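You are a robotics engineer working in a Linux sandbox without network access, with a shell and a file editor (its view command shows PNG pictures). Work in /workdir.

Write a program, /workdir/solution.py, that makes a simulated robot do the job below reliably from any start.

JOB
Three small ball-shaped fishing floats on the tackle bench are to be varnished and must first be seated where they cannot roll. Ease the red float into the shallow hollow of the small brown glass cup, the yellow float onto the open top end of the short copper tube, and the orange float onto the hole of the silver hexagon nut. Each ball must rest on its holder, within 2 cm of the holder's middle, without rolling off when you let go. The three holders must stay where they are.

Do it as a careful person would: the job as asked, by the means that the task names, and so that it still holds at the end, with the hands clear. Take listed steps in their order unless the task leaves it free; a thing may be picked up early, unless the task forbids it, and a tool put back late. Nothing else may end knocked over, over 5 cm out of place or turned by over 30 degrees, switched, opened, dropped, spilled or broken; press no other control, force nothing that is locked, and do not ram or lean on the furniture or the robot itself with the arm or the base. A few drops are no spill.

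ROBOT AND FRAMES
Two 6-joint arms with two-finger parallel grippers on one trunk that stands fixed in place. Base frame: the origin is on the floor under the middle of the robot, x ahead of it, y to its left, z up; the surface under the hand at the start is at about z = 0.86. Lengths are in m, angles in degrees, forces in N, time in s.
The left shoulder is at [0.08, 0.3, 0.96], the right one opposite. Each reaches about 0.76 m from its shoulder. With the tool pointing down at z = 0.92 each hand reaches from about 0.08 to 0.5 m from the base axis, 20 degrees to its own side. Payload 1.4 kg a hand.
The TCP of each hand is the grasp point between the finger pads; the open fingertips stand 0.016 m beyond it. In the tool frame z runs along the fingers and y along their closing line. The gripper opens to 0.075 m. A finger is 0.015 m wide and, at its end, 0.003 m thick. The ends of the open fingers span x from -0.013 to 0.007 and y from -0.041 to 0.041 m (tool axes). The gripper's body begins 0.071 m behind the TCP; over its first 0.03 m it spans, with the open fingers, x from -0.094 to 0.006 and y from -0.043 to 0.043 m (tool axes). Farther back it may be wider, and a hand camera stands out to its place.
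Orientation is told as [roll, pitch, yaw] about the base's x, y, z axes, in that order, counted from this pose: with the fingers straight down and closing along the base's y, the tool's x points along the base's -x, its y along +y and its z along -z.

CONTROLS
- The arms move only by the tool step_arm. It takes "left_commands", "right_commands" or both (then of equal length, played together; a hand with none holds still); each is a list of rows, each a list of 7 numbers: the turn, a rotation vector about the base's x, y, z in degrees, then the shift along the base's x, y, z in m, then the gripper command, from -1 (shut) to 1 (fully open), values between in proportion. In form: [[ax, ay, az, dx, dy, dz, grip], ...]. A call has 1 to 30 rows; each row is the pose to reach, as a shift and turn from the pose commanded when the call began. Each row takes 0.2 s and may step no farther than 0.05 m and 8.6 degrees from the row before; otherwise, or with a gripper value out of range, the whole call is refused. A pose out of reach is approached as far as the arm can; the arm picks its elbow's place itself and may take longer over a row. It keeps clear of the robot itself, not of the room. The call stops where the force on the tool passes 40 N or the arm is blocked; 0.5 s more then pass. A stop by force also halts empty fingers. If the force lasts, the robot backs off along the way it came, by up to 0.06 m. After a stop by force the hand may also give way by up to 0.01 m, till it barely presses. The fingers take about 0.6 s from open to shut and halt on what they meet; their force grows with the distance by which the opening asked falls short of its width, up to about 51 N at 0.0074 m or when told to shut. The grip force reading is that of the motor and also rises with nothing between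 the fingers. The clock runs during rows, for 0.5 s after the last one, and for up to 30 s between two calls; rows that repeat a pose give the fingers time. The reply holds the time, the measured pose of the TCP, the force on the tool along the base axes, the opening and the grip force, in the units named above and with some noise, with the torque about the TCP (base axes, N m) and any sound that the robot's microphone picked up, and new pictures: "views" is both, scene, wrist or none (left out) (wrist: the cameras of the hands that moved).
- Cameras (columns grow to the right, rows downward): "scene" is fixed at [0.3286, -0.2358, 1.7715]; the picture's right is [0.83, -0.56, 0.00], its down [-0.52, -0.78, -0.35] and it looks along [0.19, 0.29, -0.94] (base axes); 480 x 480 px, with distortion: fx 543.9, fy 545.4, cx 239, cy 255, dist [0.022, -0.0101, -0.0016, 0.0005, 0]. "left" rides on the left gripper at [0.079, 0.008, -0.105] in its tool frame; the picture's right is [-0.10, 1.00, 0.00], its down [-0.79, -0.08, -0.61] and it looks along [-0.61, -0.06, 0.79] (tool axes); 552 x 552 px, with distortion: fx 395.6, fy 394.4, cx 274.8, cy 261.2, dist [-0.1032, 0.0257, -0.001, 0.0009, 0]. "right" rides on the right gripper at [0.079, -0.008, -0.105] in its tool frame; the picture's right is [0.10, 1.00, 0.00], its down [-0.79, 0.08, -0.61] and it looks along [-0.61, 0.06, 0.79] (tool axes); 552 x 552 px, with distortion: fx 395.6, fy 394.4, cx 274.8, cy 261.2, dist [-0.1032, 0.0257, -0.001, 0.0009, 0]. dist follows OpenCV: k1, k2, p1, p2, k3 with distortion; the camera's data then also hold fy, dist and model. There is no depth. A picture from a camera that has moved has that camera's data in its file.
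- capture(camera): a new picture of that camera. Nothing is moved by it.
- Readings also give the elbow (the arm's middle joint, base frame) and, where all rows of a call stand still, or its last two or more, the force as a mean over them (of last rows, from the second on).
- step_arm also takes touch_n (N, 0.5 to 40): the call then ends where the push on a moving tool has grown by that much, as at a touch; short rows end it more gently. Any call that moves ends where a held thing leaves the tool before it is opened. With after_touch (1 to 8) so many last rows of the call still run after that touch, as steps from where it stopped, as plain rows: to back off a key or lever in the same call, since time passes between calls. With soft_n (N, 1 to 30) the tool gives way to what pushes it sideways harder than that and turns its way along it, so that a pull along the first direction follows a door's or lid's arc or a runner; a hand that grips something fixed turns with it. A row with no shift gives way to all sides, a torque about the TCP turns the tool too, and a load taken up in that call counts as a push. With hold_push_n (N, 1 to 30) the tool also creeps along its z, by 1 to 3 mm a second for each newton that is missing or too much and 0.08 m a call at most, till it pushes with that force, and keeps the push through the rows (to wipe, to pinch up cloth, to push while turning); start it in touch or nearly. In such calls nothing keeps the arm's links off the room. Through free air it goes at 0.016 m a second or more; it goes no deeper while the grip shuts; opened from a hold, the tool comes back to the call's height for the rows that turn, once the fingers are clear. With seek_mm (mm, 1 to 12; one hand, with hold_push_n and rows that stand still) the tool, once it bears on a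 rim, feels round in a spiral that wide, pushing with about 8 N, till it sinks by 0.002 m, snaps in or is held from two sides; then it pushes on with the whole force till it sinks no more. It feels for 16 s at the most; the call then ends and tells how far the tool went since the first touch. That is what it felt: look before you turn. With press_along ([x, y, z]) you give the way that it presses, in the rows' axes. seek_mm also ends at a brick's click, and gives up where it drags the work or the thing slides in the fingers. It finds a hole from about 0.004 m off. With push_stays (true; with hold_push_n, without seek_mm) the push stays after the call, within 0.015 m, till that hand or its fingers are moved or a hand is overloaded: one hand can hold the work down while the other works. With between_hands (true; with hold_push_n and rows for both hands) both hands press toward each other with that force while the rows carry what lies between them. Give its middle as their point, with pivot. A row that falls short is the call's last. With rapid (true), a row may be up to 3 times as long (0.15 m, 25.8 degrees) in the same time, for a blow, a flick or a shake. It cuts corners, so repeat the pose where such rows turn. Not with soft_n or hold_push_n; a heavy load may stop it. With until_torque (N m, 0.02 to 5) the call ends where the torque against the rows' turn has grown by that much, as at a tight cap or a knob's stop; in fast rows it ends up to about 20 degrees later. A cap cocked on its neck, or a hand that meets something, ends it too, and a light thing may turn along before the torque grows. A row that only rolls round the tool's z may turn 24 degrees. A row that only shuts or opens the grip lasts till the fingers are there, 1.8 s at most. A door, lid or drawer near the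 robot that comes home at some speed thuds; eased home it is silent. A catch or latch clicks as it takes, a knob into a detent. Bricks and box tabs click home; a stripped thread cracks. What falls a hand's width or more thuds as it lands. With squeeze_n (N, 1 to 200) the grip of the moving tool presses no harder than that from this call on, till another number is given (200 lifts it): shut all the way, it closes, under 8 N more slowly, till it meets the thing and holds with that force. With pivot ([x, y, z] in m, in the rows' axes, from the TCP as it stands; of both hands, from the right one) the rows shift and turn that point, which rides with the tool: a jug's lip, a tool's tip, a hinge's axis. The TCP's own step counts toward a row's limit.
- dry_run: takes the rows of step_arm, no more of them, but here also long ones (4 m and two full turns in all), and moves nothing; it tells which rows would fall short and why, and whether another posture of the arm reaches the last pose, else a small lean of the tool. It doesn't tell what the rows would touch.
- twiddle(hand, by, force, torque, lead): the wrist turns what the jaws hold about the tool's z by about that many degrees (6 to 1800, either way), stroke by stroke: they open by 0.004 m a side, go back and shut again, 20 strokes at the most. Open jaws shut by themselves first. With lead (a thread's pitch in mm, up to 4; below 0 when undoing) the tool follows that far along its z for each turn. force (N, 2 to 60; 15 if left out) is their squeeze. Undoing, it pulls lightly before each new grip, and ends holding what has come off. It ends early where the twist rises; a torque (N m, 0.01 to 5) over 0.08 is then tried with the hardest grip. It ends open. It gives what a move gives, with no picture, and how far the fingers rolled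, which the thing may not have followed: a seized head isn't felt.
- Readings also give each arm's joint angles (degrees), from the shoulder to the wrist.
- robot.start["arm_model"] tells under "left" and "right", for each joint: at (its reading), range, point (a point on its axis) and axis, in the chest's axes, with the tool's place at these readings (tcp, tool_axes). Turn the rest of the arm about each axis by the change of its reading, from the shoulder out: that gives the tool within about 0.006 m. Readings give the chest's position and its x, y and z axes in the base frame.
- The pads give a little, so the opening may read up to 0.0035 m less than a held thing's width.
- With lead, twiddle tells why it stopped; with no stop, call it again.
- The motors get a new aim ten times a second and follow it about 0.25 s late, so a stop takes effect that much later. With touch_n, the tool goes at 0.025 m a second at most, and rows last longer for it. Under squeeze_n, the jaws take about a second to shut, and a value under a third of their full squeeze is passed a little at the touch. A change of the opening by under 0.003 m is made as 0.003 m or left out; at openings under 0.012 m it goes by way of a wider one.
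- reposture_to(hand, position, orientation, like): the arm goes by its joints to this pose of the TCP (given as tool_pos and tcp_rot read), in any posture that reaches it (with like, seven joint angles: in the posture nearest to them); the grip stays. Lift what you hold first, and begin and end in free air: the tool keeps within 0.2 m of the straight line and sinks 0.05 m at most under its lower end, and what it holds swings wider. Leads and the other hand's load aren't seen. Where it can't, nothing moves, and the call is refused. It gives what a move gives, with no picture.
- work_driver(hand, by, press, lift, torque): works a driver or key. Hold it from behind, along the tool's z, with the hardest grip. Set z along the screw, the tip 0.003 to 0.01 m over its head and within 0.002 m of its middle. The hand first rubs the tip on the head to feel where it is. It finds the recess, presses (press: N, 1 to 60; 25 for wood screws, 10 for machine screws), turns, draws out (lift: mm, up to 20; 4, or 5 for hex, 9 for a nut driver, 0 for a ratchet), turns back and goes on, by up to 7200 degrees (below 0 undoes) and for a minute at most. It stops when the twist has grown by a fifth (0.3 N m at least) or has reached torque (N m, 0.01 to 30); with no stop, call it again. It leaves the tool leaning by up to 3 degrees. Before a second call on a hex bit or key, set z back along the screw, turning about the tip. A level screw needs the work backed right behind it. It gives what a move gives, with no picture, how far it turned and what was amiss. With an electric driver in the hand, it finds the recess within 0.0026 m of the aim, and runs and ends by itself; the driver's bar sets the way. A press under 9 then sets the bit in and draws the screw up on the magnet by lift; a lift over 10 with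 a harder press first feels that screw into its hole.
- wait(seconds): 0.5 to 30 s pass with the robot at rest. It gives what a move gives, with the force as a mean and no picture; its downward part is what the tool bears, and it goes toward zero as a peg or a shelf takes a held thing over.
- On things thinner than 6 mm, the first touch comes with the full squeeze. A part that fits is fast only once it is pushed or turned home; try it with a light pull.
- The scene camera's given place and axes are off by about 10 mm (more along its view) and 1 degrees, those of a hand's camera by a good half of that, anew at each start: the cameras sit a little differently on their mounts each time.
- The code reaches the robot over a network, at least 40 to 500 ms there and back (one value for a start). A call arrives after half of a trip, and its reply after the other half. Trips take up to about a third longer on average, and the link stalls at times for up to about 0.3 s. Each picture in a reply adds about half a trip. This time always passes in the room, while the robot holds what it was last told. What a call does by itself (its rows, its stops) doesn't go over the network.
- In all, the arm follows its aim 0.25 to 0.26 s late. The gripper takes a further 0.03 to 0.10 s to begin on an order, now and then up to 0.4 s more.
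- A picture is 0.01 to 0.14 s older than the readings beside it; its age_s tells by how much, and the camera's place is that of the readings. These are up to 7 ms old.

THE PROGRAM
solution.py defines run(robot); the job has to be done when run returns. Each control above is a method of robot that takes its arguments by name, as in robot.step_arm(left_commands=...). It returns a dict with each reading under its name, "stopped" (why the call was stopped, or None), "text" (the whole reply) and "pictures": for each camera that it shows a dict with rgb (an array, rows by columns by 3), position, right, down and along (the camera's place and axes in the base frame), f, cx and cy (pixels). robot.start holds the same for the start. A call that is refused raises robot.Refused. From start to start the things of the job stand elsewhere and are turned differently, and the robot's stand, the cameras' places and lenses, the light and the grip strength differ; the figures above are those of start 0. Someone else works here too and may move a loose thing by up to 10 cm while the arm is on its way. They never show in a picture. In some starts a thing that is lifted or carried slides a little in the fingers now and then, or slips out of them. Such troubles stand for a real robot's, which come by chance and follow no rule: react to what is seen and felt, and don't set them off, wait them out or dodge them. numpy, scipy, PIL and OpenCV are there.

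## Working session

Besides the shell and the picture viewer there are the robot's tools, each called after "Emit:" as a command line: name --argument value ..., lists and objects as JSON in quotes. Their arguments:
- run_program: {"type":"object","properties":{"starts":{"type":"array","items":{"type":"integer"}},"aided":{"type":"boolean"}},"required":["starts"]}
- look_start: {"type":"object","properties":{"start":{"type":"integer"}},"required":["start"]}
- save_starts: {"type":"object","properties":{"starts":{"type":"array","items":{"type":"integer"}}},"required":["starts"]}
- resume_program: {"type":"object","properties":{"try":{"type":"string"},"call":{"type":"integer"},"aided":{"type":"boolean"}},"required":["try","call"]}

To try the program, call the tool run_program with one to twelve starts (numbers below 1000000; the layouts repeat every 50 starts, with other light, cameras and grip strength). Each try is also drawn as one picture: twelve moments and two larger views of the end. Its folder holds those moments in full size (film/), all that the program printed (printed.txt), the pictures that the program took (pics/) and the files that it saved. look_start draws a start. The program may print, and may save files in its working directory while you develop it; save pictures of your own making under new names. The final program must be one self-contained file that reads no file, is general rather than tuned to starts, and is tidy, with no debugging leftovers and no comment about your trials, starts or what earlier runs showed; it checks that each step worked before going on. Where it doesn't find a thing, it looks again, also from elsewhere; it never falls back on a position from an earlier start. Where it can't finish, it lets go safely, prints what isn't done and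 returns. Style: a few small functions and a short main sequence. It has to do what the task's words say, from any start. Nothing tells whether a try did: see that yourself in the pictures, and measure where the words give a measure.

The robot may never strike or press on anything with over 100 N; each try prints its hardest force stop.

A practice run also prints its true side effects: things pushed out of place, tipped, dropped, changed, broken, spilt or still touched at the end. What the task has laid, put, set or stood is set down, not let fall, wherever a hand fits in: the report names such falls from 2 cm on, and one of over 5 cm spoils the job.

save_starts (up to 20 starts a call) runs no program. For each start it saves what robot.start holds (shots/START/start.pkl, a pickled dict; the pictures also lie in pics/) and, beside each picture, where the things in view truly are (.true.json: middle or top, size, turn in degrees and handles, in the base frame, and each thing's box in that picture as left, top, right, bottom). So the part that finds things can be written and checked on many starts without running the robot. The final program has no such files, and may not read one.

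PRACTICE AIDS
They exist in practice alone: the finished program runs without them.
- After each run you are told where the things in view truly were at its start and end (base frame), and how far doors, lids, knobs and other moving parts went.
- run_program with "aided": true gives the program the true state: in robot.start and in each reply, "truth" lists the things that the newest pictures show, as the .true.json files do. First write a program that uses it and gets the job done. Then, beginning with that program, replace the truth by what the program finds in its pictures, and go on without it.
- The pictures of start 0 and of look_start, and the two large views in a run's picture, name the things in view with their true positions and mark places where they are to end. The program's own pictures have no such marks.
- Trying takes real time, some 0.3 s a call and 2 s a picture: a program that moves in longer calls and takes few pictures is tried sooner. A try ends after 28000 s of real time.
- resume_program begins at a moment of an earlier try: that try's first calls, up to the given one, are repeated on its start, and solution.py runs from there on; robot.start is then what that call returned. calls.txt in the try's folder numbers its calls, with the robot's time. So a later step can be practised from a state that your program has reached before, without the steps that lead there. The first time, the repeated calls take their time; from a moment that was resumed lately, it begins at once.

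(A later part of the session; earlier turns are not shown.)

Emit:
run_program --starts '[40,48,49,99,22,72,23,73,43,66]' --aided true

```text
start 40: the program ran to its end; ended at 253 s after 79 calls; force stops 0; side effects: none; picture: runs/043_start40/film.png
truly, at the start (base frame, m): bobber middle [0.495, 0.018, 0.876], turned -29.0 degrees; copper coupler middle [0.7, 0.14, 0.877], turned 30.0 degrees; bobber middle [0.418, -0.029, 0.876], turned -116.0 degrees; caster cup middle [0.623, -0.001, 0.866], turned 1.0 degrees; bobber middle [0.418, -0.198, 0.876], turned -156.0 degrees; hex nut middle [0.746, -0.235, 0.865], turned 102.0 degrees; reel cloth middle [0.47, -0.36, 0.86], its own corners [[0.563, -0.457, 0.86], [0.556, -0.257, 0.86], [0.377, -0.263, 0.86], [0.384, -0.463, 0.86]], 100% lying open; paint brush middle [0.47, 0.23, 0.868], turned 90.0 degrees; sanding block middle [0.51, 0.45, 0.875], turned 90.0 degrees; middle top tackle chest drawer middle [0.615, 0.305, 0.702], slid to 0.0 (shut 0.0, open 0.385); spooler crank middle [0.67, 0.366, 0.977], turned to 0.0 degrees (shut 0.0, open 360.0); varnish tin middle [0.72, -0.31, 0.895], turned 0.0 degrees; right top tackle chest drawer middle [0.614, -0.109, 0.703], slid to 0.0 (shut 0.0, open 0.385); middle second tackle chest drawer middle [0.615, 0.305, 0.517], slid to 0.0 (shut 0.0, open 0.385); dock sign middle [0.47, -0.73, 0.88], turned -90.0 degrees; battery pack middle [0.82, -0.19, 0.905], turned 0.0 degrees
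truly, at the end (base frame, m): bobber middle [0.705, 0.141, 0.91], turned 11.0 degrees; copper coupler middle [0.7, 0.14, 0.877], turned 30.0 degrees; bobber middle [0.622, -0.003, 0.888], turned -129.0 degrees; caster cup middle [0.623, -0.001, 0.866], turned 1.0 degrees; bobber middle [0.748, -0.237, 0.886], turned 172.0 degrees; hex nut middle [0.746, -0.235, 0.865], turned 102.0 degrees; reel cloth middle [0.47, -0.36, 0.86], its own corners [[0.563, -0.457, 0.86], [0.556, -0.257, 0.86], [0.377, -0.263, 0.86], [0.384, -0.463, 0.86]], 100% lying open; paint brush middle [0.47, 0.23, 0.868], turned 90.0 degrees; dock sign middle [0.47, -0.73, 0.88], turned -90.0 degrees; spooler crank middle [0.67, 0.366, 0.977], turned to 0.0 degrees (shut 0.0, open 360.0)
truly, parts that move: middle top tackle chest drawer slides from 0 (shut) to 385 (open) mm: 0 at the start, 0 to 0 on the way, 0 at the end; spooler crank turns from 0 (shut) to 360 (open) degrees: 0 at the start, 0 to 0 on the way, 0 at the end; right top tackle chest drawer slides from 0 (shut) to 385 (open) mm: 0 at the start, 0 to 0 on the way, 0 at the end; middle second tackle chest drawer slides from 0 (shut) to 385 (open) mm: 0 at the start, 0 to 0 on the way, 0 at the end; aerator switch turns from 0 (shut) to 50 (open) degrees: -0 at the start, -0 to -0 on the way, -0 at the end; charger switch turns from 0 (shut) to 50 (open) degrees: -0 at the start, -0 to -0 on the way, -0 at the end; right second tackle chest drawer slides from 0 (shut) to 385 (open) mm: 0 at the start, 0 to 0 on the way, 0 at the end; dock lamp switch turns from 0 (shut) to 50 (open) degrees: -0 at the start, -0 to -0 on the way, -0 at the end
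Setback: the left hand's camera does not see the yellow float

start 48: the program ran to its end; ended at 190 s after 61 calls; force stops 0; side effects: none; picture: runs/043_start48/film.png
truly, at the start (base frame, m): bobber middle [0.562, 0.078, 0.876], turned -173.0 degrees; copper coupler middle [0.651, 0.188, 0.877], turned -29.0 degrees; bobber middle [0.491, -0.072, 0.876], turned 119.0 degrees; caster cup middle [0.803, -0.069, 0.866], turned 96.0 degrees; bobber middle [0.485, -0.152, 0.876], turned -139.0 degrees; hex nut middle [0.616, -0.193, 0.865], turned 51.0 degrees; reel cloth middle [0.47, -0.31, 0.86], its own corners [[0.563, -0.407, 0.86], [0.556, -0.207, 0.86], [0.377, -0.213, 0.86], [0.384, -0.413, 0.86]], 100% lying open; paint brush middle [0.512, 0.28, 0.868], turned 90.0 degrees; sanding block middle [0.552, 0.5, 0.875], turned 90.0 degrees; middle top tackle chest drawer middle [0.615, 0.355, 0.702], slid to 0.0 (shut 0.0, open 0.385); spooler crank middle [0.67, 0.416, 0.977], turned to 0.0 degrees (shut 0.0, open 360.0); varnish tin middle [0.762, -0.26, 0.895], turned 0.0 degrees; dock sign middle [0.47, -0.68, 0.88], turned -90.0 degrees; charger switch middle [0.75, 0.06, 0.879], turned to -0.0 degrees (shut 0.0, open 50.0); middle second tackle chest drawer middle [0.615, 0.355, 0.517], slid to 0.0 (shut 0.0, open 0.385)
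truly, at the end (base frame, m): bobber middle [0.649, 0.184, 0.91], turned -160.0 degrees; copper coupler middle [0.651, 0.188, 0.877], turned -29.0 degrees; bobber middle [0.491, -0.072, 0.876], turned 119.0 degrees; caster cup middle [0.803, -0.069, 0.866], turned 96.0 degrees; bobber middle [0.62, -0.192, 0.886], turned -180.0 degrees; hex nut middle [0.616, -0.193, 0.865], turned 51.0 degrees; reel cloth middle [0.47, -0.31, 0.86], its own corners [[0.563, -0.407, 0.86], [0.556, -0.207, 0.86], [0.377, -0.213, 0.86], [0.384, -0.413, 0.86]], 100% lying open; paint brush middle [0.512, 0.28, 0.868], turned 90.0 degrees; sanding block middle [0.552, 0.5, 0.875], turned 90.0 degrees; dock sign middle [0.47, -0.68, 0.88], turned -90.0 degrees; spooler crank middle [0.67, 0.416, 0.977], turned to 0.0 degrees (shut 0.0, open 360.0)
truly, parts that move: middle top tackle chest drawer slides from 0 (shut) to 385 (open) mm: 0 at the start, 0 to 0 on the way, 0 at the end; spooler crank turns from 0 (shut) to 360 (open) degrees: 0 at the start, 0 to 0 on the way, 0 at the end; charger switch turns from 0 (shut) to 50 (open) degrees: -0 at the start, -0 to -0 on the way, -0 at the end; middle second tackle chest drawer slides from 0 (shut) to 385 (open) mm: 0 at the start, 0 to 0 on the way, 0 at the end; right top tackle chest drawer slides from 0 (shut) to 385 (open) mm: 0 at the start, 0 to 0 on the way, 0 at the end; right second tackle chest drawer slides from 0 (shut) to 385 (open) mm: 0 at the start, 0 to 0 on the way, 0 at the end; dock lamp switch turns from 0 (shut) to 50 (open) degrees: -0 at the start, -0 to -0 on the way, -0 at the end
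Setback: the red float or its holder is out of reach
Setback: the red float or its holder is out of reach
Setback: the red float or its holder is out of reach
Setback: the red float or its holder is out of reach
Setback: the red float or its holder is out of reach
Setback: the red float or its holder is out of reach
Setback: the right hand's camera does not see the orange float
The red float is NOT seated on the cup.

start 49: the program ran to its end; ended at 215 s after 71 calls; force stops 0; side effects: none; picture: runs/043_start49/film.png
truly, at the start (base frame, m): bobber middle [0.523, -0.011, 0.876], turned -104.0 degrees; copper coupler middle [0.706, 0.129, 0.877], turned 151.0 degrees; bobber middle [0.387, -0.024, 0.876], turned -74.0 degrees; caster cup middle [0.695, 0.011, 0.866], turned -75.0 degrees; bobber middle [0.507, -0.127, 0.876], turned -102.0 degrees; hex nut middle [0.689, -0.195, 0.865], turned -52.0 degrees; reel cloth middle [0.47, -0.36, 0.86], its own corners [[0.563, -0.457, 0.86], [0.556, -0.257, 0.86], [0.377, -0.263, 0.86], [0.384, -0.463, 0.86]], 100% lying open; paint brush middle [0.43, 0.184, 0.868], turned 90.0 degrees; sanding block middle [0.47, 0.404, 0.875], turned 90.0 degrees; varnish tin middle [0.68, -0.356, 0.895], turned 0.0 degrees; right top tackle chest drawer middle [0.614, -0.109, 0.703], slid to 0.0 (shut 0.0, open 0.385); middle top tackle chest drawer middle [0.615, 0.305, 0.702], slid to 0.0 (shut 0.0, open 0.385); spooler crank middle [0.67, 0.366, 0.977], turned to 0.0 degrees (shut 0.0, open 360.0); battery pack middle [0.82, -0.19, 0.905], turned 0.0 degrees
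truly, at the end (base frame, m): bobber middle [0.705, 0.13, 0.91], turned -78.0 degrees; copper coupler middle [0.706, 0.129, 0.877], turned 151.0 degrees; bobber middle [0.695, 0.013, 0.888], turned -82.0 degrees; caster cup middle [0.695, 0.011, 0.866], turned -75.0 degrees; bobber middle [0.689, -0.194, 0.886], turned -102.0 degrees; hex nut middle [0.689, -0.195, 0.865], turned -52.0 degrees; sanding block middle [0.47, 0.404, 0.875], turned 90.0 degrees; reel cloth middle [0.47, -0.36, 0.86], its own corners [[0.563, -0.457, 0.86], [0.556, -0.257, 0.86], [0.377, -0.263, 0.86], [0.384, -0.463, 0.86]], 100% lying open; paint brush middle [0.43, 0.184, 0.868], turned 90.0 degrees; dock sign middle [0.47, -0.73, 0.88], turned -90.0 degrees; spooler crank middle [0.67, 0.366, 0.977], turned to 0.0 degrees (shut 0.0, open 360.0); varnish tin middle [0.68, -0.356, 0.895], turned 0.0 degrees; middle top tackle chest drawer middle [0.615, 0.305, 0.702], slid to 0.0 (shut 0.0, open 0.385)
truly, parts that move: right top tackle chest drawer slides from 0 (shut) to 385 (open) mm: 0 at the start, 0 to 0 on the way, 0 at the end; middle top tackle chest drawer slides from 0 (shut) to 385 (open) mm: 0 at the start, 0 to 0 on the way, 0 at the end; spooler crank turns from 0 (shut) to 360 (open) degrees: 0 at the start, 0 to 0 on the way, 0 at the end; charger switch turns from 0 (shut) to 50 (open) degrees: -0 at the start, -0 to -0 on the way, -0 at the end; right second tackle chest drawer slides from 0 (shut) to 385 (open) mm: 0 at the start, 0 to 0 on the way, 0 at the end

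start 99: the program ran to its end; ended at 215 s after 78 calls; force stops 0; side effects: none; picture: runs/043_start99/film.png
truly, at the start (base frame, m): bobber middle [0.523, -0.011, 0.876], turned -104.0 degrees; copper coupler middle [0.706, 0.129, 0.877], turned 151.0 degrees; bobber middle [0.387, -0.024, 0.876], turned -74.0 degrees; caster cup middle [0.695, 0.011, 0.866], turned -75.0 degrees; bobber middle [0.507, -0.127, 0.876], turned -102.0 degrees; hex nut middle [0.689, -0.195, 0.865], turned -52.0 degrees; reel cloth middle [0.47, -0.36, 0.86], its own corners [[0.563, -0.457, 0.86], [0.556, -0.257, 0.86], [0.377, -0.263, 0.86], [0.384, -0.463, 0.86]], 100% lying open; paint brush middle [0.43, 0.184, 0.868], turned 90.0 degrees; sanding block middle [0.47, 0.404, 0.875], turned 90.0 degrees; varnish tin middle [0.68, -0.356, 0.895], turned 0.0 degrees; right top tackle chest drawer middle [0.614, -0.109, 0.703], slid to 0.0 (shut 0.0, open 0.385); middle top tackle chest drawer middle [0.615, 0.305, 0.702], slid to 0.0 (shut 0.0, open 0.385); spooler crank middle [0.67, 0.366, 0.977], turned to 0.0 degrees (shut 0.0, open 360.0); dock lamp switch middle [0.795, -0.456, 0.938], turned to -0.0 degrees (shut 0.0, open 50.0); dock sign middle [0.47, -0.73, 0.88], turned -90.0 degrees; battery pack middle [0.82, -0.19, 0.905], turned 0.0 degrees
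truly, at the end (base frame, m): bobber middle [0.705, 0.13, 0.91], turned -95.0 degrees; copper coupler middle [0.706, 0.129, 0.877], turned 151.0 degrees; bobber middle [0.695, 0.012, 0.888], turned -38.0 degrees; caster cup middle [0.695, 0.011, 0.866], turned -75.0 degrees; bobber middle [0.688, -0.195, 0.886], turned -102.0 degrees; hex nut middle [0.689, -0.195, 0.865], turned -52.0 degrees; sanding block middle [0.47, 0.404, 0.875], turned 90.0 degrees; reel cloth middle [0.47, -0.36, 0.86], its own corners [[0.563, -0.457, 0.86], [0.556, -0.257, 0.86], [0.377, -0.263, 0.86], [0.384, -0.463, 0.86]], 100% lying open; paint brush middle [0.43, 0.184, 0.868], turned 90.0 degrees; dock sign middle [0.47, -0.73, 0.88], turned -90.0 degrees; spooler crank middle [0.67, 0.366, 0.977], turned to 0.0 degrees (shut 0.0, open 360.0); varnish tin middle [0.68, -0.356, 0.895], turned 0.0 degrees; middle top tackle chest drawer middle [0.615, 0.305, 0.702], slid to 0.0 (shut 0.0, open 0.385)
truly, parts that move: right top tackle chest drawer slides from 0 (shut) to 385 (open) mm: 0 at the start, 0 to 0 on the way, 0 at the end; middle top tackle chest drawer slides from 0 (shut) to 385 (open) mm: 0 at the start, 0 to 0 on the way, 0 at the end; spooler crank turns from 0 (shut) to 360 (open) degrees: 0 at the start, 0 to 0 on the way, 0 at the end; dock lamp switch turns from 0 (shut) to 50 (open) degrees: -0 at the start, -0 to -0 on the way, -0 at the end; charger switch turns from 0 (shut) to 50 (open) degrees: -0 at the start, -0 to -0 on the way, -0 at the end; right second tackle chest drawer slides from 0 (shut) to 385 (open) mm: 0 at the start, 0 to 0 on the way, 0 at the end
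Setback: the right hand's camera does not see the red float

start 22: the program ran to its end; ended at 187 s after 67 calls; force stops 0; side effects: none; picture: runs/043_start22/film.png
truly, at the start (base frame, m): bobber middle [0.537, 0.109, 0.876], turned 134.0 degrees; copper coupler middle [0.505, 0.288, 0.877], turned -106.0 degrees; bobber middle [0.431, -0.013, 0.876], turned 114.0 degrees; caster cup middle [0.645, 0.147, 0.866], turned -153.0 degrees; bobber middle [0.474, -0.135, 0.876], turned -144.0 degrees; hex nut middle [0.723, -0.032, 0.865], turned -145.0 degrees; paint brush middle [0.43, 0.346, 0.868], turned 90.0 degrees; reel cloth middle [0.47, -0.31, 0.86], its own corners [[0.563, -0.407, 0.86], [0.556, -0.207, 0.86], [0.377, -0.213, 0.86], [0.384, -0.413, 0.86]], 100% lying open; sanding block middle [0.47, 0.566, 0.875], turned 90.0 degrees; middle top tackle chest drawer middle [0.615, 0.355, 0.702], slid to 0.0 (shut 0.0, open 0.385); varnish tin middle [0.68, -0.194, 0.895], turned 0.0 degrees; spooler crank middle [0.67, 0.416, 0.977], turned to 0.0 degrees (shut 0.0, open 360.0); right top tackle chest drawer middle [0.614, -0.059, 0.703], slid to 0.0 (shut 0.0, open 0.385); reel spool middle [0.47, 0.69, 0.878], turned -90.0 degrees; charger switch middle [0.75, 0.06, 0.879], turned to -0.0 degrees (shut 0.0, open 50.0); middle second tackle chest drawer middle [0.615, 0.355, 0.517], slid to 0.0 (shut 0.0, open 0.385)
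truly, at the end (base frame, m): bobber middle [0.504, 0.288, 0.91], turned 152.0 degrees; copper coupler middle [0.505, 0.288, 0.877], turned -105.0 degrees; bobber middle [0.646, 0.146, 0.888], turned 138.0 degrees; caster cup middle [0.645, 0.147, 0.866], turned -153.0 degrees; bobber middle [0.721, -0.031, 0.886], turned -161.0 degrees; hex nut middle [0.724, -0.032, 0.865], turned -145.0 degrees; paint brush middle [0.43, 0.346, 0.868], turned 90.0 degrees; reel cloth middle [0.47, -0.31, 0.86], its own corners [[0.563, -0.407, 0.86], [0.556, -0.207, 0.86], [0.377, -0.213, 0.86], [0.384, -0.413, 0.86]], 100% lying open; sanding block middle [0.47, 0.566, 0.875], turned 90.0 degrees; dock sign middle [0.47, -0.68, 0.88], turned -90.0 degrees; reel spool middle [0.47, 0.69, 0.878], turned -90.0 degrees; spooler crank middle [0.67, 0.416, 0.977], turned to 0.0 degrees (shut 0.0, open 360.0); reel spool middle [0.47, 0.78, 0.878], turned -90.0 degrees
truly, parts that move: middle top tackle chest drawer slides from 0 (shut) to 385 (open) mm: 0 at the start, 0 to 0 on the way, 0 at the end; spooler crank turns from 0 (shut) to 360 (open) degrees: 0 at the start, 0 to 0 on the way, 0 at the end; right top tackle chest drawer slides from 0 (shut) to 385 (open) mm: 0 at the start, 0 to 0 on the way, 0 at the end; charger switch turns from 0 (shut) to 50 (open) degrees: -0 at the start, -0 to -0 on the way, -0 at the end; middle second tackle chest drawer slides from 0 (shut) to 385 (open) mm: 0 at the start, 0 to 0 on the way, 0 at the end; aerator switch turns from 0 (shut) to 50 (open) degrees: -0 at the start, -0 to -0 on the way, -0 at the end; right second tackle chest drawer slides from 0 (shut) to 385 (open) mm: 0 at the start, 0 to 0 on the way, 0 at the end; dock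 lamp switch turns from 0 (shut) to 50 (open) degrees: -0 at the start, -0 to -0 on the way, -0 at the end

start 72: the program ran to its end; ended at 195 s after 66 calls; force stops 0; side effects: none; picture: runs/043_start72/film.png
truly, at the start (base frame, m): bobber middle [0.537, 0.109, 0.876], turned 134.0 degrees; copper coupler middle [0.505, 0.288, 0.877], turned -106.0 degrees; bobber middle [0.431, -0.013, 0.876], turned 114.0 degrees; caster cup middle [0.645, 0.147, 0.866], turned -153.0 degrees; bobber middle [0.474, -0.135, 0.876], turned -144.0 degrees; hex nut middle [0.723, -0.032, 0.865], turned -145.0 degrees; paint brush middle [0.43, 0.346, 0.868], turned 90.0 degrees; reel cloth middle [0.47, -0.31, 0.86], its own corners [[0.563, -0.407, 0.86], [0.556, -0.207, 0.86], [0.377, -0.213, 0.86], [0.384, -0.413, 0.86]], 100% lying open; sanding block middle [0.47, 0.566, 0.875], turned 90.0 degrees; middle top tackle chest drawer middle [0.615, 0.355, 0.702], slid to 0.0 (shut 0.0, open 0.385); varnish tin middle [0.68, -0.194, 0.895], turned 0.0 degrees; spooler crank middle [0.67, 0.416, 0.977], turned to 0.0 degrees (shut 0.0, open 360.0); reel spool middle [0.47, 0.69, 0.878], turned -90.0 degrees; charger switch middle [0.75, 0.06, 0.879], turned to -0.0 degrees (shut 0.0, open 50.0); middle second tackle chest drawer middle [0.615, 0.355, 0.517], slid to 0.0 (shut 0.0, open 0.385)
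truly, at the end (base frame, m): bobber middle [0.504, 0.288, 0.91], turned 154.0 degrees; copper coupler middle [0.505, 0.288, 0.877], turned -105.0 degrees; bobber middle [0.648, 0.146, 0.888], turned 139.0 degrees; caster cup middle [0.645, 0.147, 0.866], turned -153.0 degrees; bobber middle [0.72, -0.031, 0.886], turned -155.0 degrees; hex nut middle [0.723, -0.032, 0.865], turned -145.0 degrees; paint brush middle [0.43, 0.346, 0.868], turned 90.0 degrees; reel cloth middle [0.47, -0.31, 0.86], its own corners [[0.563, -0.407, 0.86], [0.556, -0.207, 0.86], [0.377, -0.213, 0.86], [0.384, -0.413, 0.86]], 100% lying open; sanding block middle [0.47, 0.566, 0.875], turned 90.0 degrees; dock sign middle [0.47, -0.68, 0.88], turned -90.0 degrees; reel spool middle [0.47, 0.69, 0.878], turned -90.0 degrees; spooler crank middle [0.67, 0.416, 0.977], turned to 0.0 degrees (shut 0.0, open 360.0); reel spool middle [0.47, 0.78, 0.878], turned -90.0 degrees
truly, parts that move: middle top tackle chest drawer slides from 0 (shut) to 385 (open) mm: 0 at the start, 0 to 0 on the way, 0 at the end; spooler crank turns from 0 (shut) to 360 (open) degrees: 0 at the start, 0 to 0 on the way, 0 at the end; charger switch turns from 0 (shut) to 50 (open) degrees: -0 at the start, -0 to -0 on the way, -0 at the end; middle second tackle chest drawer slides from 0 (shut) to 385 (open) mm: 0 at the start, 0 to 0 on the way, 0 at the end; right top tackle chest drawer slides from 0 (shut) to 385 (open) mm: 0 at the start, 0 to 0 on the way, 0 at the end; aerator switch turns from 0 (shut) to 50 (open) degrees: -0 at the start, -0 to -0 on the way, -0 at the end; right second tackle chest drawer slides from 0 (shut) to 385 (open) mm: 0 at the start, 0 to 0 on the way, 0 at the end; dock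 lamp switch turns from 0 (shut) to 50 (open) degrees: -0 at the start, -0 to -0 on the way, -0 at the end

start 23: the program ran to its end; ended at 286 s after 91 calls; force stops 0; side effects: none; picture: runs/043_start23/film.png
truly, at the start (base frame, m): bobber middle [0.422, 0.083, 0.876], turned 112.0 degrees; copper coupler middle [0.665, 0.26, 0.877], turned -68.0 degrees; bobber middle [0.527, 0.021, 0.876], turned -100.0 degrees; caster cup middle [0.709, 0.008, 0.866], turned -70.0 degrees; bobber middle [0.474, -0.208, 0.876], turned 90.0 degrees; hex nut middle [0.7, -0.155, 0.865], turned 135.0 degrees; reel cloth middle [0.47, -0.36, 0.86], its own corners [[0.563, -0.457, 0.86], [0.556, -0.257, 0.86], [0.377, -0.263, 0.86], [0.384, -0.463, 0.86]], 100% lying open; paint brush middle [0.381, 0.23, 0.868], turned 90.0 degrees; sanding block middle [0.421, 0.45, 0.875], turned 90.0 degrees; varnish tin middle [0.631, -0.31, 0.895], turned 0.0 degrees; right top tackle chest drawer middle [0.614, -0.109, 0.703], slid to 0.0 (shut 0.0, open 0.385); middle top tackle chest drawer middle [0.615, 0.305, 0.702], slid to 0.0 (shut 0.0, open 0.385); dock lamp switch middle [0.746, -0.41, 0.938], turned to -0.0 degrees (shut 0.0, open 50.0); reel spool middle [0.47, 0.64, 0.878], turned -90.0 degrees; spooler crank middle [0.67, 0.366, 0.977], turned to 0.0 degrees (shut 0.0, open 360.0); dock lamp middle [0.772, -0.381, 1.0], turned -90.0 degrees
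truly, at the end (base frame, m): bobber middle [0.667, 0.261, 0.91], turned 123.0 degrees; copper coupler middle [0.665, 0.26, 0.877], turned -68.0 degrees; bobber middle [0.712, 0.008, 0.888], turned -71.0 degrees; caster cup middle [0.709, 0.008, 0.866], turned -70.0 degrees; bobber middle [0.702, -0.154, 0.886], turned 102.0 degrees; sanding block middle [0.421, 0.45, 0.875], turned 90.0 degrees; reel cloth middle [0.47, -0.36, 0.86], its own corners [[0.563, -0.457, 0.86], [0.556, -0.257, 0.86], [0.377, -0.263, 0.86], [0.384, -0.463, 0.86]], 100% lying open; paint brush middle [0.379, 0.232, 0.868], turned 90.0 degrees; reel spool middle [0.47, 0.64, 0.878], turned -90.0 degrees; dock sign middle [0.47, -0.73, 0.88], turned -90.0 degrees; reel spool middle [0.47, 0.73, 0.878], turned -90.0 degrees; varnish tin middle [0.631, -0.31, 0.895], turned 0.0 degrees; spooler crank middle [0.67, 0.366, 0.977], turned to 0.0 degrees (shut 0.0, open 360.0)
truly, parts that move: right top tackle chest drawer slides from 0 (shut) to 385 (open) mm: 0 at the start, 0 to 0 on the way, 0 at the end; middle top tackle chest drawer slides from 0 (shut) to 385 (open) mm: 0 at the start, 0 to 0 on the way, 0 at the end; dock lamp switch turns from 0 (shut) to 50 (open) degrees: -0 at the start, -0 to -0 on the way, -0 at the end; spooler crank turns from 0 (shut) to 360 (open) degrees: 0 at the start, 0 to 0 on the way, 0 at the end; charger switch turns from 0 (shut) to 50 (open) degrees: -0 at the start, -0 to -0 on the way, -0 at the end; right second tackle chest drawer slides from 0 (shut) to 385 (open) mm: 0 at the start, 0 to 0 on the way, 0 at the end
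Setback: the left hand's camera does not see the red float
Setback: the red float is not where it was
Setback: the left hand's camera does not see the red float
Setback: the red float is not where it was

start 73: the program ran to its end; ended at 194 s after 69 calls; force stops 0; side effects: none; picture: runs/043_start73/film.png
truly, at the start (base frame, m): bobber middle [0.422, 0.083, 0.876], turned 112.0 degrees; copper coupler middle [0.665, 0.26, 0.877], turned -68.0 degrees; bobber middle [0.527, 0.021, 0.876], turned -100.0 degrees; caster cup middle [0.709, 0.008, 0.866], turned -70.0 degrees; bobber middle [0.474, -0.208, 0.876], turned 90.0 degrees; hex nut middle [0.7, -0.155, 0.865], turned 135.0 degrees; reel cloth middle [0.47, -0.36, 0.86], its own corners [[0.563, -0.457, 0.86], [0.556, -0.257, 0.86], [0.377, -0.263, 0.86], [0.384, -0.463, 0.86]], 100% lying open; paint brush middle [0.381, 0.23, 0.868], turned 90.0 degrees; sanding block middle [0.421, 0.45, 0.875], turned 90.0 degrees; varnish tin middle [0.631, -0.31, 0.895], turned 0.0 degrees; right top tackle chest drawer middle [0.614, -0.109, 0.703], slid to 0.0 (shut 0.0, open 0.385); middle top tackle chest drawer middle [0.615, 0.305, 0.702], slid to 0.0 (shut 0.0, open 0.385); spooler crank middle [0.67, 0.366, 0.977], turned to 0.0 degrees (shut 0.0, open 360.0); dock lamp middle [0.772, -0.381, 1.0], turned -90.0 degrees; battery pack middle [0.82, -0.19, 0.905], turned 0.0 degrees
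truly, at the end (base frame, m): bobber middle [0.668, 0.262, 0.91], turned 141.0 degrees; copper coupler middle [0.665, 0.26, 0.877], turned -68.0 degrees; bobber middle [0.709, 0.008, 0.888], turned -113.0 degrees; caster cup middle [0.709, 0.008, 0.866], turned -70.0 degrees; bobber middle [0.698, -0.153, 0.886], turned 91.0 degrees; sanding block middle [0.421, 0.45, 0.875], turned 90.0 degrees; reel cloth middle [0.47, -0.36, 0.86], its own corners [[0.563, -0.457, 0.86], [0.556, -0.257, 0.86], [0.377, -0.263, 0.86], [0.384, -0.463, 0.86]], 100% lying open; paint brush middle [0.381, 0.23, 0.868], turned 90.0 degrees; dock sign middle [0.47, -0.73, 0.88], turned -90.0 degrees; varnish tin middle [0.631, -0.31, 0.895], turned 0.0 degrees; spooler crank middle [0.67, 0.366, 0.977], turned to 0.0 degrees (shut 0.0, open 360.0)
truly, parts that move: right top tackle chest drawer slides from 0 (shut) to 385 (open) mm: 0 at the start, 0 to 0 on the way, 0 at the end; middle top tackle chest drawer slides from 0 (shut) to 385 (open) mm: 0 at the start, 0 to 0 on the way, 0 at the end; spooler crank turns from 0 (shut) to 360 (open) degrees: 0 at the start, 0 to 0 on the way, 0 at the end; charger switch turns from 0 (shut) to 50 (open) degrees: -0 at the start, -0 to -0 on the way, -0 at the end; right second tackle chest drawer slides from 0 (shut) to 385 (open) mm: 0 at the start, 0 to 0 on the way, 0 at the end; dock lamp switch turns from 0 (shut) to 50 (open) degrees: -0 at the start, -0 to -0 on the way, -0 at the end

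start 43: the program ran to its end; ended at 215 s after 75 calls; force stops 0; side effects: none; picture: runs/043_start43/film.png
truly, at the start (base frame, m): bobber middle [0.487, 0.128, 0.876], turned -168.0 degrees; copper coupler middle [0.615, 0.321, 0.877], turned -68.0 degrees; bobber middle [0.388, 0.032, 0.876], turned 96.0 degrees; caster cup middle [0.714, 0.028, 0.866], turned 93.0 degrees; bobber middle [0.543, -0.162, 0.876], turned -76.0 degrees; hex nut middle [0.641, -0.08, 0.865], turned -79.0 degrees; paint brush middle [0.43, 0.341, 0.868], turned 90.0 degrees; reel cloth middle [0.47, -0.31, 0.86], its own corners [[0.563, -0.407, 0.86], [0.556, -0.207, 0.86], [0.377, -0.213, 0.86], [0.384, -0.413, 0.86]], 100% lying open; sanding block middle [0.47, 0.561, 0.875], turned 90.0 degrees; middle top tackle chest drawer middle [0.615, 0.355, 0.702], slid to 0.0 (shut 0.0, open 0.385); varnish tin middle [0.68, -0.199, 0.895], turned 0.0 degrees; spooler crank middle [0.67, 0.416, 0.977], turned to 0.0 degrees (shut 0.0, open 360.0); right top tackle chest drawer middle [0.614, -0.059, 0.703], slid to 0.0 (shut 0.0, open 0.385); dock lamp switch middle [0.795, -0.299, 0.938], turned to -0.0 degrees (shut 0.0, open 50.0); charger switch middle [0.75, 0.06, 0.879], turned to -0.0 degrees (shut 0.0, open 50.0); middle second tackle chest drawer middle [0.615, 0.355, 0.517], slid to 0.0 (shut 0.0, open 0.385)
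truly, at the end (base frame, m): bobber middle [0.613, 0.322, 0.91], turned -150.0 degrees; copper coupler middle [0.615, 0.321, 0.877], turned -68.0 degrees; bobber middle [0.715, 0.027, 0.888], turned 104.0 degrees; caster cup middle [0.714, 0.028, 0.866], turned 93.0 degrees; bobber middle [0.643, -0.079, 0.886], turned -71.0 degrees; paint brush middle [0.43, 0.341, 0.868], turned 90.0 degrees; sanding block middle [0.47, 0.561, 0.875], turned 90.0 degrees; reel cloth middle [0.47, -0.31, 0.86], its own corners [[0.563, -0.407, 0.86], [0.556, -0.207, 0.86], [0.377, -0.213, 0.86], [0.384, -0.413, 0.86]], 100% lying open; dock sign middle [0.47, -0.68, 0.88], turned -90.0 degrees; spooler crank middle [0.67, 0.416, 0.977], turned to 0.0 degrees (shut 0.0, open 360.0)
truly, parts that move: middle top tackle chest drawer slides from 0 (shut) to 385 (open) mm: 0 at the start, 0 to 0 on the way, 0 at the end; spooler crank turns from 0 (shut) to 360 (open) degrees: 0 at the start, 0 to 0 on the way, 0 at the end; right top tackle chest drawer slides from 0 (shut) to 385 (open) mm: 0 at the start, 0 to 0 on the way, 0 at the end; dock lamp switch turns from 0 (shut) to 50 (open) degrees: -0 at the start, -0 to -0 on the way, -0 at the end; charger switch turns from 0 (shut) to 50 (open) degrees: -0 at the start, -0 to -0 on the way, -0 at the end; middle second tackle chest drawer slides from 0 (shut) to 385 (open) mm: 0 at the start, 0 to 0 on the way, 0 at the end; right second tackle chest drawer slides from 0 (shut) to 385 (open) mm: 0 at the start, 0 to 0 on the way, 0 at the end
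Setback: the left hand's camera does not see the red float

start 66: the program ran to its end; ended at 196 s after 74 calls; force stops 0; side effects: none; picture: runs/043_start66/film.png
truly, at the start (base frame, m): bobber middle [0.485, 0.074, 0.876], turned -26.0 degrees; copper coupler middle [0.72, 0.186, 0.877], turned 86.0 degrees; bobber middle [0.482, -0.117, 0.876], turned 94.0 degrees; caster cup middle [0.71, -0.039, 0.866], turned 116.0 degrees; bobber middle [0.482, -0.21, 0.876], turned -157.0 degrees; hex nut middle [0.594, -0.045, 0.865], turned -103.0 degrees; paint brush middle [0.48, 0.294, 0.868], turned 90.0 degrees; reel cloth middle [0.52, -0.36, 0.86], its own corners [[0.613, -0.457, 0.86], [0.606, -0.257, 0.86], [0.427, -0.263, 0.86], [0.434, -0.463, 0.86]], 100% lying open; sanding block middle [0.52, 0.514, 0.875], turned 90.0 degrees; middle top tackle chest drawer middle [0.665, 0.305, 0.702], slid to 0.0 (shut 0.0, open 0.385); varnish tin middle [0.73, -0.246, 0.895], turned 0.0 degrees; spooler crank middle [0.72, 0.366, 0.977], turned to 0.0 degrees (shut 0.0, open 360.0); reel spool middle [0.52, 0.64, 0.878], turned -90.0 degrees; right top tackle chest drawer middle [0.664, -0.109, 0.703], slid to 0.0 (shut 0.0, open 0.385); reel spool middle [0.52, 0.73, 0.878], turned -90.0 degrees
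truly, at the end (base frame, m): bobber middle [0.723, 0.187, 0.91], turned -21.0 degrees; copper coupler middle [0.72, 0.186, 0.877], turned 86.0 degrees; bobber middle [0.709, -0.039, 0.888], turned 74.0 degrees; caster cup middle [0.71, -0.039, 0.866], turned 116.0 degrees; bobber middle [0.595, -0.045, 0.886], turned -143.0 degrees; hex nut middle [0.594, -0.045, 0.865], turned -103.0 degrees; paint brush middle [0.48, 0.294, 0.868], turned 90.0 degrees; sanding block middle [0.52, 0.514, 0.875], turned 90.0 degrees; reel cloth middle [0.52, -0.36, 0.86], its own corners [[0.613, -0.457, 0.86], [0.606, -0.257, 0.86], [0.427, -0.263, 0.86], [0.434, -0.463, 0.86]], 100% lying open; reel spool middle [0.52, 0.64, 0.878], turned -90.0 degrees; reel spool middle [0.52, 0.73, 0.878], turned -90.0 degrees; dock sign middle [0.52, -0.73, 0.88], turned -90.0 degrees; spooler crank middle [0.72, 0.366, 0.977], turned to 0.0 degrees (shut 0.0, open 360.0)
truly, parts that move: middle top tackle chest drawer slides from 0 (shut) to 385 (open) mm: 0 at the start, 0 to 0 on the way, 0 at the end; spooler crank turns from 0 (shut) to 360 (open) degrees: 0 at the start, 0 to 0 on the way, 0 at the end; right top tackle chest drawer slides from 0 (shut) to 385 (open) mm: 0 at the start, 0 to 0 on the way, 0 at the end; charger switch turns from 0 (shut) to 50 (open) degrees: -0 at the start, -0 to -0 on the way, -0 at the end; right second tackle chest drawer slides from 0 (shut) to 385 (open) mm: 0 at the start, 0 to 0 on the way, 0 at the end; dock lamp switch turns from 0 (shut) to 50 (open) degrees: -0 at the start, -0 to -0 on the way, -0 at the end
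Setback: the right hand's camera does not see the red float
```

```bash
cd /workdir && python dev/p4.py -v '043_*' | cut -c1-175; grep -h MISS runs/043_*/out.txt | awk '{printf "%s:%s ", $2,$3}'; echo; head -75 runs/043_start23/out.txt | cut -c1-260
```

```text
start22  21 l cup  lean 41 legs 5 miss [ 1.0  0.7  2.4] held [ 0.9  0.3  2.0] tilt 1 creep [ 0.0 -0.3 -0.2] end [ 1.3 -0.6  0.0] 0
start22  43 l tube lean 35 legs 5 miss [-0.7  0.1  0.7] held [-1.1  0.9  2.0] tilt 1 creep [-0.3  0.4  0.2] end [-1.0 -0.1  0.0] 0
start22  62 r nut  lean 62 legs 5 miss [ 0.2  0.3  2.6] held [-5.9  0.9  1.0] tilt 8 creep [ 0.2 -0.2 -1.8] end [-2.8  1.4  0.0] 0
start23  46 l cup  lean 61 legs 5 miss [ 0.3  0.4  0.6] held [ 1.7  1.0  2.0] tilt 7 creep [-0.7  0.0 -3.4] end [ 2.6  1.6  0.0] 0
start23  66 l tube lean 41 legs 5 miss [ 3.5  0.3  1.4] held [ 3.0  1.1  2.0] tilt 2 creep [ 0.0  0.0  0.2] end [ 2.0  1.1  0.0] 0
start23  87 r nut  lean 51 legs 5 miss [ 2.0  1.0  4.1] held [-0.1  1.0  1.0] tilt 6 creep [ 0.3 -0.1 -4.4] end [ 0.9  1.1  0.0] 0
start40  23 r cup  lean 49 legs 5 miss [ 0.8 -0.3  0.2] held [-1.7 -1.4  1.0] tilt 3 creep [ 0.1 -0.4  0.4] end [-1.7 -1.4  0.0] 0
start40  52 l tube lean 53 legs 6 miss [ 4.6  0.1  0.1] held [ 3.8  1.6  0.0] tilt 0 creep [ 0.2 -0.8  0.3] end [ 4.8  1.8  0.0] 0
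start40  74 r nut  lean 63 legs 6 miss [ 1.0 -0.7  1.2] held [ 0.3 -0.9  2.0] tilt 8 creep [ 0.1  0.1 -1.2] end [ 2.5 -1.3  0.0] 0
start43  28 l cup  lean 60 legs 5 miss [ 0.6 -0.4  1.0] held [ 0.0  0.0  2.0] tilt 8 creep [ 0.0 -1.0  0.6] end [ 1.3 -0.6  0.0] 0
start43  49 l tube lean 34 legs 5 miss [-0.1  0.6  1.5] held [-1.1  0.9  2.0] tilt 1 creep [ 0.4 -0.2 -0.2] end [-2.1  0.9  0.0] 0
start43  70 r nut  lean 41 legs 5 miss [ 2.8  0.2  1.8] held [ 1.9 -0.5  2.0] tilt 0 creep [-0.2  0.6  0.3] end [ 2.2  0.4  0.0] 0
start48  28 l tube lean 39 legs 5 miss [ 0.8 -2.0  0.8] held [-1.0 -4.4  1.0] tilt 1 creep [ 0.0  0.0  0.0] end [-1.0 -4.4  0.0] 0
start48  56 r nut  lean 37 legs 5 miss [ 3.3  1.0  1.1] held [ 4.0  1.0  1.0] tilt 1 creep [ 0.3  0.0  0.7] end [ 4.0  1.0  0.0] 0
start49  22 r cup  lean 60 legs 5 miss [ 0.5  0.9  1.1] held [-0.4  1.4  2.0] tilt 8 creep [ 0.9 -0.3 -0.2] end [ 1.0  1.8  0.0] 0
start49  44 l tube lean 59 legs 5 miss [ 0.0  0.1  0.6] held [-2.1  0.7  1.0] tilt 2 creep [ 1.1 -0.1  1.6] end [-1.1  0.8  0.0] 0
start49  66 r nut  lean 44 legs 6 miss [ 0.1  0.2 -1.4] held [ 1.2  0.7  0.0] tilt 0 creep [-0.1 -0.5  0.0] end [ 0.3  1.0  0.0] 0
start66  27 r cup  lean 57 legs 5 miss [-0.7  0.4  0.5] held [-1.9  0.7  2.0] tilt 5 creep [ 0.7  0.4 -2.0] end [-0.9  0.3  0.0] 0
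start66  48 l tube lean 52 legs 5 miss [ 2.5  1.0  0.6] held [ 2.9  0.6  1.0] tilt 2 creep [-1.4 -0.8 -2.7] end [ 2.7  1.6  0.0] 0
start66  69 r nut  lean 37 legs 5 miss [ 0.7  0.1  0.2] held [ 0.9 -0.4  0.0] tilt 1 creep [ 1.7  0.2  1.0] end [ 0.9 -0.4  0.0] 0
start72  21 l cup  lean 40 legs 5 miss [ 2.6  0.2  1.9] held [ 4.1  0.4  2.0] tilt 1 creep [-0.6  0.9 -0.3] end [ 3.2  0.0  0.0] 0
start72  43 l tube lean 35 legs 5 miss [-0.5 -0.3  0.3] held [-1.0 -0.1  0.0] tilt 0 creep [ 1.4  0.1  0.8] end [-1.0 -0.1  0.0] 0
start72  62 r nut  lean 61 legs 5 miss [ 0.7  0.4  3.8] held [-5.8  2.0  1.0] tilt 9 creep [-0.6 -0.1 -2.2] end [-2.8  1.5  0.0] 0
start73  22 l cup  lean 62 legs 5 miss [ 0.2 -0.7  0.8] held [-2.2  0.2  2.0] tilt 7 creep [ 0.0 -0.1  0.1] end [ 0.0  0.0  0.0] 0
start73  43 l tube lean 40 legs 5 miss [ 3.3  1.1  0.6] held [ 3.0  2.0  2.0] tilt 1 creep [ 1.2  0.1  0.5] end [ 3.0  2.0  0.0] 0
start73  64 r nut  lean 50 legs 5 miss [ 0.4  0.3  0.4] held [-3.0  1.1  2.0] tilt 2 creep [ 1.7  0.3  1.0] end [-1.9  2.1  0.0] 0
start99  29 l cup  lean 61 legs 5 miss [ 0.7 -0.2  2.4] held [-0.3  0.9  2.0] tilt 9 creep [-0.2  0.0  0.2] end [-0.3  0.9  0.0] 0
start99  51 l tube lean 56 legs 5 miss [ 1.4 -0.0  1.2] held [-1.2  0.8  1.0] tilt 2 creep [ 1.4  0.1  0.5] end [-1.2  0.8  0.0] 0
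start99  73 r nut  lean 46 legs 6 miss [ 0.1  0.0  0.4] held [-1.0  0.3  1.0] tilt 1 creep [-0.3  0.2 -1.6] end [-1.0  0.3  0.0] 0
29 held|miss|end mean [-0.1  0.4  1.4  1.1  0.2  1.1  0.5  0.5  0.0] sd [ 2.5  1.2  0.7  1.4  0.6  1.1  2.0  1.3  0.0]
red:0.9 cup:2.2 yellow:1.0 tube:1.3 orange:1.4 nut:2.0 red:7.1 cup:1.1 yellow:1.3 tube:4.5 orange:1.5 nut:2.6 red:5.2 cup:1.6 yellow:1.2 tube:4.9 orange:0.6 nut:2.9 red:0.9 cup:1.3 yellow:0.5 tube:2.4 orange:0.9 nut:3.9 yellow:1.4 tube:3.9 orange:0.7 nut:1.8 red:1.0 cup:2.1 yellow:1.2 tube:1.4 orange:1.6 nut:1.3 red:0.9 cup:2.1 yellow:1.5 tube:2.8 orange:0.3 nut:1.1 red:1.0 cup:4.1 yellow:0.9 tube:0.8 orange:0.7 nut:2.4 red:0.5 cup:1.1 yellow:1.2 tube:3.9 orange:1.7 nut:1.3 red:1.0 cup:1.6 yellow:0.3 tube:1.5 orange:1.3 nut:0.8 
1 wake l [0.3057, 0.2978, 0.972] miss [-0.4  0.  -4.6] w0.075 F[0.3, -0.4, -2.3] 
2 wake/park l [0.288, 0.4283, 0.9912] miss [-2.  -1.7  1.2] w0.075 F[-0.2, -1.5, -1.9] 
3 wake r [0.3972, -0.3022, 0.9699] miss [-0.7  0.4 -5.5] w0.075 F[-0.1, 0.1, -2.2] 
4 wake/park r [0.2907, -0.4312, 0.9948] miss [ 0.7 -1.2  4.8] w0.075 F[2.0, -0.2, 1.2] 
    survey {'red': [0.532, 0.027, 0.876], 'cup': [0.714, 0.014, 0.872], 'yellow': [0.428, 0.09, 0.876], 'tube': [0.671, 0.265, 0.894], 'orange': [0.478, -0.2, 0.876], 'nut': [0.704, -0.148, 0.87]} seated set() shift [0. 0. 0.] clutter 1064
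    plan red cost 15.1 left (h-15 l52) (h-29 l56)
6 stand_off l [0.4257, 0.0602, 0.9623] miss [-0.2  4.2  1.4] w0.075 F[-3.8, 4.2, -1.1] 
    locate red 1.56 moved [  2.1 -12.8   3.2]
    skew [0. 0. 0.] mount [ 7.7 -2.1 -0.5] [-0.93  0.25  0.26]
    plan red cost 19.8 left (h-16 l52) (h-29 l56)
7 stand_off l [0.4315, 0.0437, 0.9672] miss [ 3.  -1.4  3.1] w0.075 F[-2.0, 3.1, -0.4] 
    locate red 1.53 moved [-5.1  0.7  0. ]
    skew [0. 0. 0.] mount [ 7.7 -1.7 -0.9] [-0.93  0.25  0.26]
8 pick_up/close_in/descend/advance l [0.4653, 0.0333, 0.9465] miss [-3.5  0.5 -0.8] w0.058 F[-3.9, 2.2, -0.1] 
    locate red 1.64 moved [-0.   2.3 -0.5]
    skew [0. 0. 0.] mount [ 7.7 -1.7 -0.9] [-0.93  0.25  0.26]
9 pick_up/close_in/descend/advance l [0.4948, 0.0264, 0.915] miss [-1.6 -0.6  0.1] w0.058 F[-4.5, 1.8, 0.1] 
    locate red 0.12 moved [-2.7 -5.7 -0.5]
>> Setback: the left hand's camera does not see the red float
10 withdraw/clear_away/rise l [0.4992, 0.024, 0.9484] miss [ 2.7 -1.4 -8.7] w0.058 F[2.5, -1.5, -0.7] 
11 withdraw/clear_away/park l [0.292, 0.4301, 0.9981] miss [2.  0.1 8.1] w0.075 F[-1.1, -1.6, -1.3] 
    survey {'cup': [0.714, 0.014, 0.872], 'tube': [0.671, 0.265, 0.894], 'nut': [0.704, -0.148, 0.87], 'red': [0.467, 0.077, 0.876], 'yellow': [0.428, 0.09, 0.876], 'orange': [0.478, -0.2, 0.876]} seated set() shift [-0.003 -0.012  0.003] clutter 1063
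    plan red cost 38.5 right (h97 l54) (h20 l56)
    plan red cost 23.8 right (h97 l36) (h27 l36)
    plan red cost 18.7 left (h-30 l52) (h-30 l56)
13 stand_off r [0.4789, -0.0518, 0.9667] miss [ 1.  -2.6  2.8] w0.075 F[-6.1, -2.1, -2.2] 
    locate red 1.49 moved [-4.8 10.4 13.3]
    skew [0. 0. 0.] mount [  9.1   4.4 -10.8] [-0. -0.  1.]
    plan red cost 33.2 left (h16 l54) (h-29 l56)
    plan red cost 18.6 left (h-54 l34) (h-50 l34)
    plan red cost 13.6 left (h-40 l52) (h-29 l56)
14 withdraw/clear_away/park r [0.2876, -0.425, 0.9881] miss [-2.4  5.  -1.9] w0.075 F[-1.0, 1.7, -0.7] 
15 stand_off l [0.3465, 0.0476, 0.9764] miss [-2.3  3.5 -0.8] w0.075 F[-2.3, 4.5, -2.2] 
    locate red 1.26 moved [ 32.1  -5.3 -10.2]
    skew [0. 0. 0.] mount [ 7.4 -1.8 -0.5] [-0.97  0.    0.26]
>> Setback: the red float is not where it was
16 withdraw/clear_away/park l [0.2913, 0.4273, 0.9907] miss [ 1.3 -2.7  0.7] w0.075 F[-3.7, -1.4, -2.0] 
    survey {'cup': [0.714, 0.014, 0.872], 'tube': [0.671, 0.265, 0.894], 'nut': [0.704, -0.148, 0.87], 'red': [0.467, 0.077, 0.876], 'yellow': [0.428, 0.09, 0.876], 'orange': [0.478, -0.2, 0.876]} seated set() shift [-0.008 -0.002  0.016] clutter 1064
    plan red cost 33.2 left (h16 l54) (h-29 l56)
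    plan red cost 18.6 left (h-54 l34) (h-50 l34)
    plan red cost 13.6 left (h-40 l52) (h-29 l56)
18 stand_off l [0.3487, 0.0455, 0.9781] miss [-0.1  1.4  0.9] w0.075 F[0.2, 3.7, -0.9] 
    locate red 1.27 moved [29.2 -7.1 -9.4]
    skew [0. 0. 0.] mount [ 7.3 -1.6 -0.4] [-1.  0.  0.]
    plan red cost 49.6 left (h7 l54) (h-29 l58)
    plan red cost 21.7 right (h96 l42) (h26 l42)
    plan red cost 31.6 left (h2 l52) (h-29 l58)
19 stand_off l [0.3763, 0.0518, 0.9665] miss [ 1.8 -2.9 -1.3] w0.075 F[1.4, -4.1, 1.1] 
    locate red 1.31 moved [ 5.2 -3.9 -1.3]
    skew [0. 0. 0.] mount [ 7.2 -1.5 -0.5] [-0.93  0.25  0.26]
20 pick_up/close_in/descend/advance l [0.426, 0.0599, 0.9501] miss [-4.5  3.3  0.4] w0.058 F[-3.2, 1.5, -0.8] 
    locate red 1.32 moved [ 3.6 -1.3 -4. ]
    skew [0. 0. 0.] mount [ 7.2 -1.5 -0.5] [-0.93  0.25  0.26]
21 pick_up/close_in/descend/advance l [0.4627, 0.0578, 0.9141] miss [ 0.  -0.8  0.5] w0.058 F[-5.5, 3.4, -0.9] 
    locate red 0.97 moved [ 0.9 -3.7  1.6]
>> Setback: the left hand's camera does not see the red float
22 withdraw/clear_away/rise l [0.4665, 0.0541, 0.952] miss [ 1.9 -2.5 -7.7] w0.058 F[1.5, -1.6, -1.0] 
23 withdraw/clear_away/park l [0.2919, 0.4303, 0.9981] miss [1.9 0.3 8.1] w0.075 F[-3.2, -2.2, -2.3] 
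    survey {'cup': [0.714, 0.014, 0.872], 'tube': [0.671, 0.265, 0.894], 'nut': [0.704, -0.148, 0.87], 'red': [0.467, 0.077, 0.876], 'yellow': [0.428, 0.09, 0.876], 'orange': [0.478, -0.2, 0.876]} seated set() shift [ 0.027 -0.013  0.006] clutter 1064
    plan red cost 55.9 right (h95 l54) (h19 l58)
    plan red cost 25.2 right (h15 l34) (h25 l34)
    plan red cost 36.4 left (h-28 l54) (h-29 l58)
25 stand_off r [0.5059, -0.0548, 0.9683] miss [ 2.5 -4.6  1.8] w0.075 F[-7.6, -1.7, -3.2] 
    locate red 1.38 moved [-34.1   7.8  12.7]
    skew [0. 0. 0.] mount [  9.3   4.6 -10.7] [-0. -0.  1.]
>> Setback: the red float is not where it was
26 withdraw/clear_away/park r [0.288, -0.4248, 0.9874] miss [-2.   5.2 -2.6] w0.075 F[-2.4, 1.9, -1.9] 
    survey {'cup': [0.714, 0.014, 0.872], 'tube': [0.671, 0.265, 0.894], 'nut': [0.704, -0.148, 0.87], 'red': [0.467, 0.077, 0.876], 'yellow': [0.428, 0.09, 0.876], 'orange': [0.479, -0.2, 0.876]} seated set() shift [ 0.027 -0.013  0.006] clutter 1064
    plan red cost 55.9 right (h95 l54) (h19 l58)
    plan red cost 25.2 right (h15 l34) (h25 l34)
    plan red cost 36.4 left (h-28 l54) (h-29 l58)
28 stand_off r [0.5046, -0.0548, 0.9693] miss [ 1.2 -4.6  2.8] w0.075 F[-6.4, -1.2, -2.0] 
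    locate red 1.32 moved [-34.3  10.3  12.4]
    skew [0. 0. 0.] mount [  9.2   4.5 -10.6] [-0. -0.  1.]
    plan red cost 33.9 left (h-55 l50) (h-29 l56)
```

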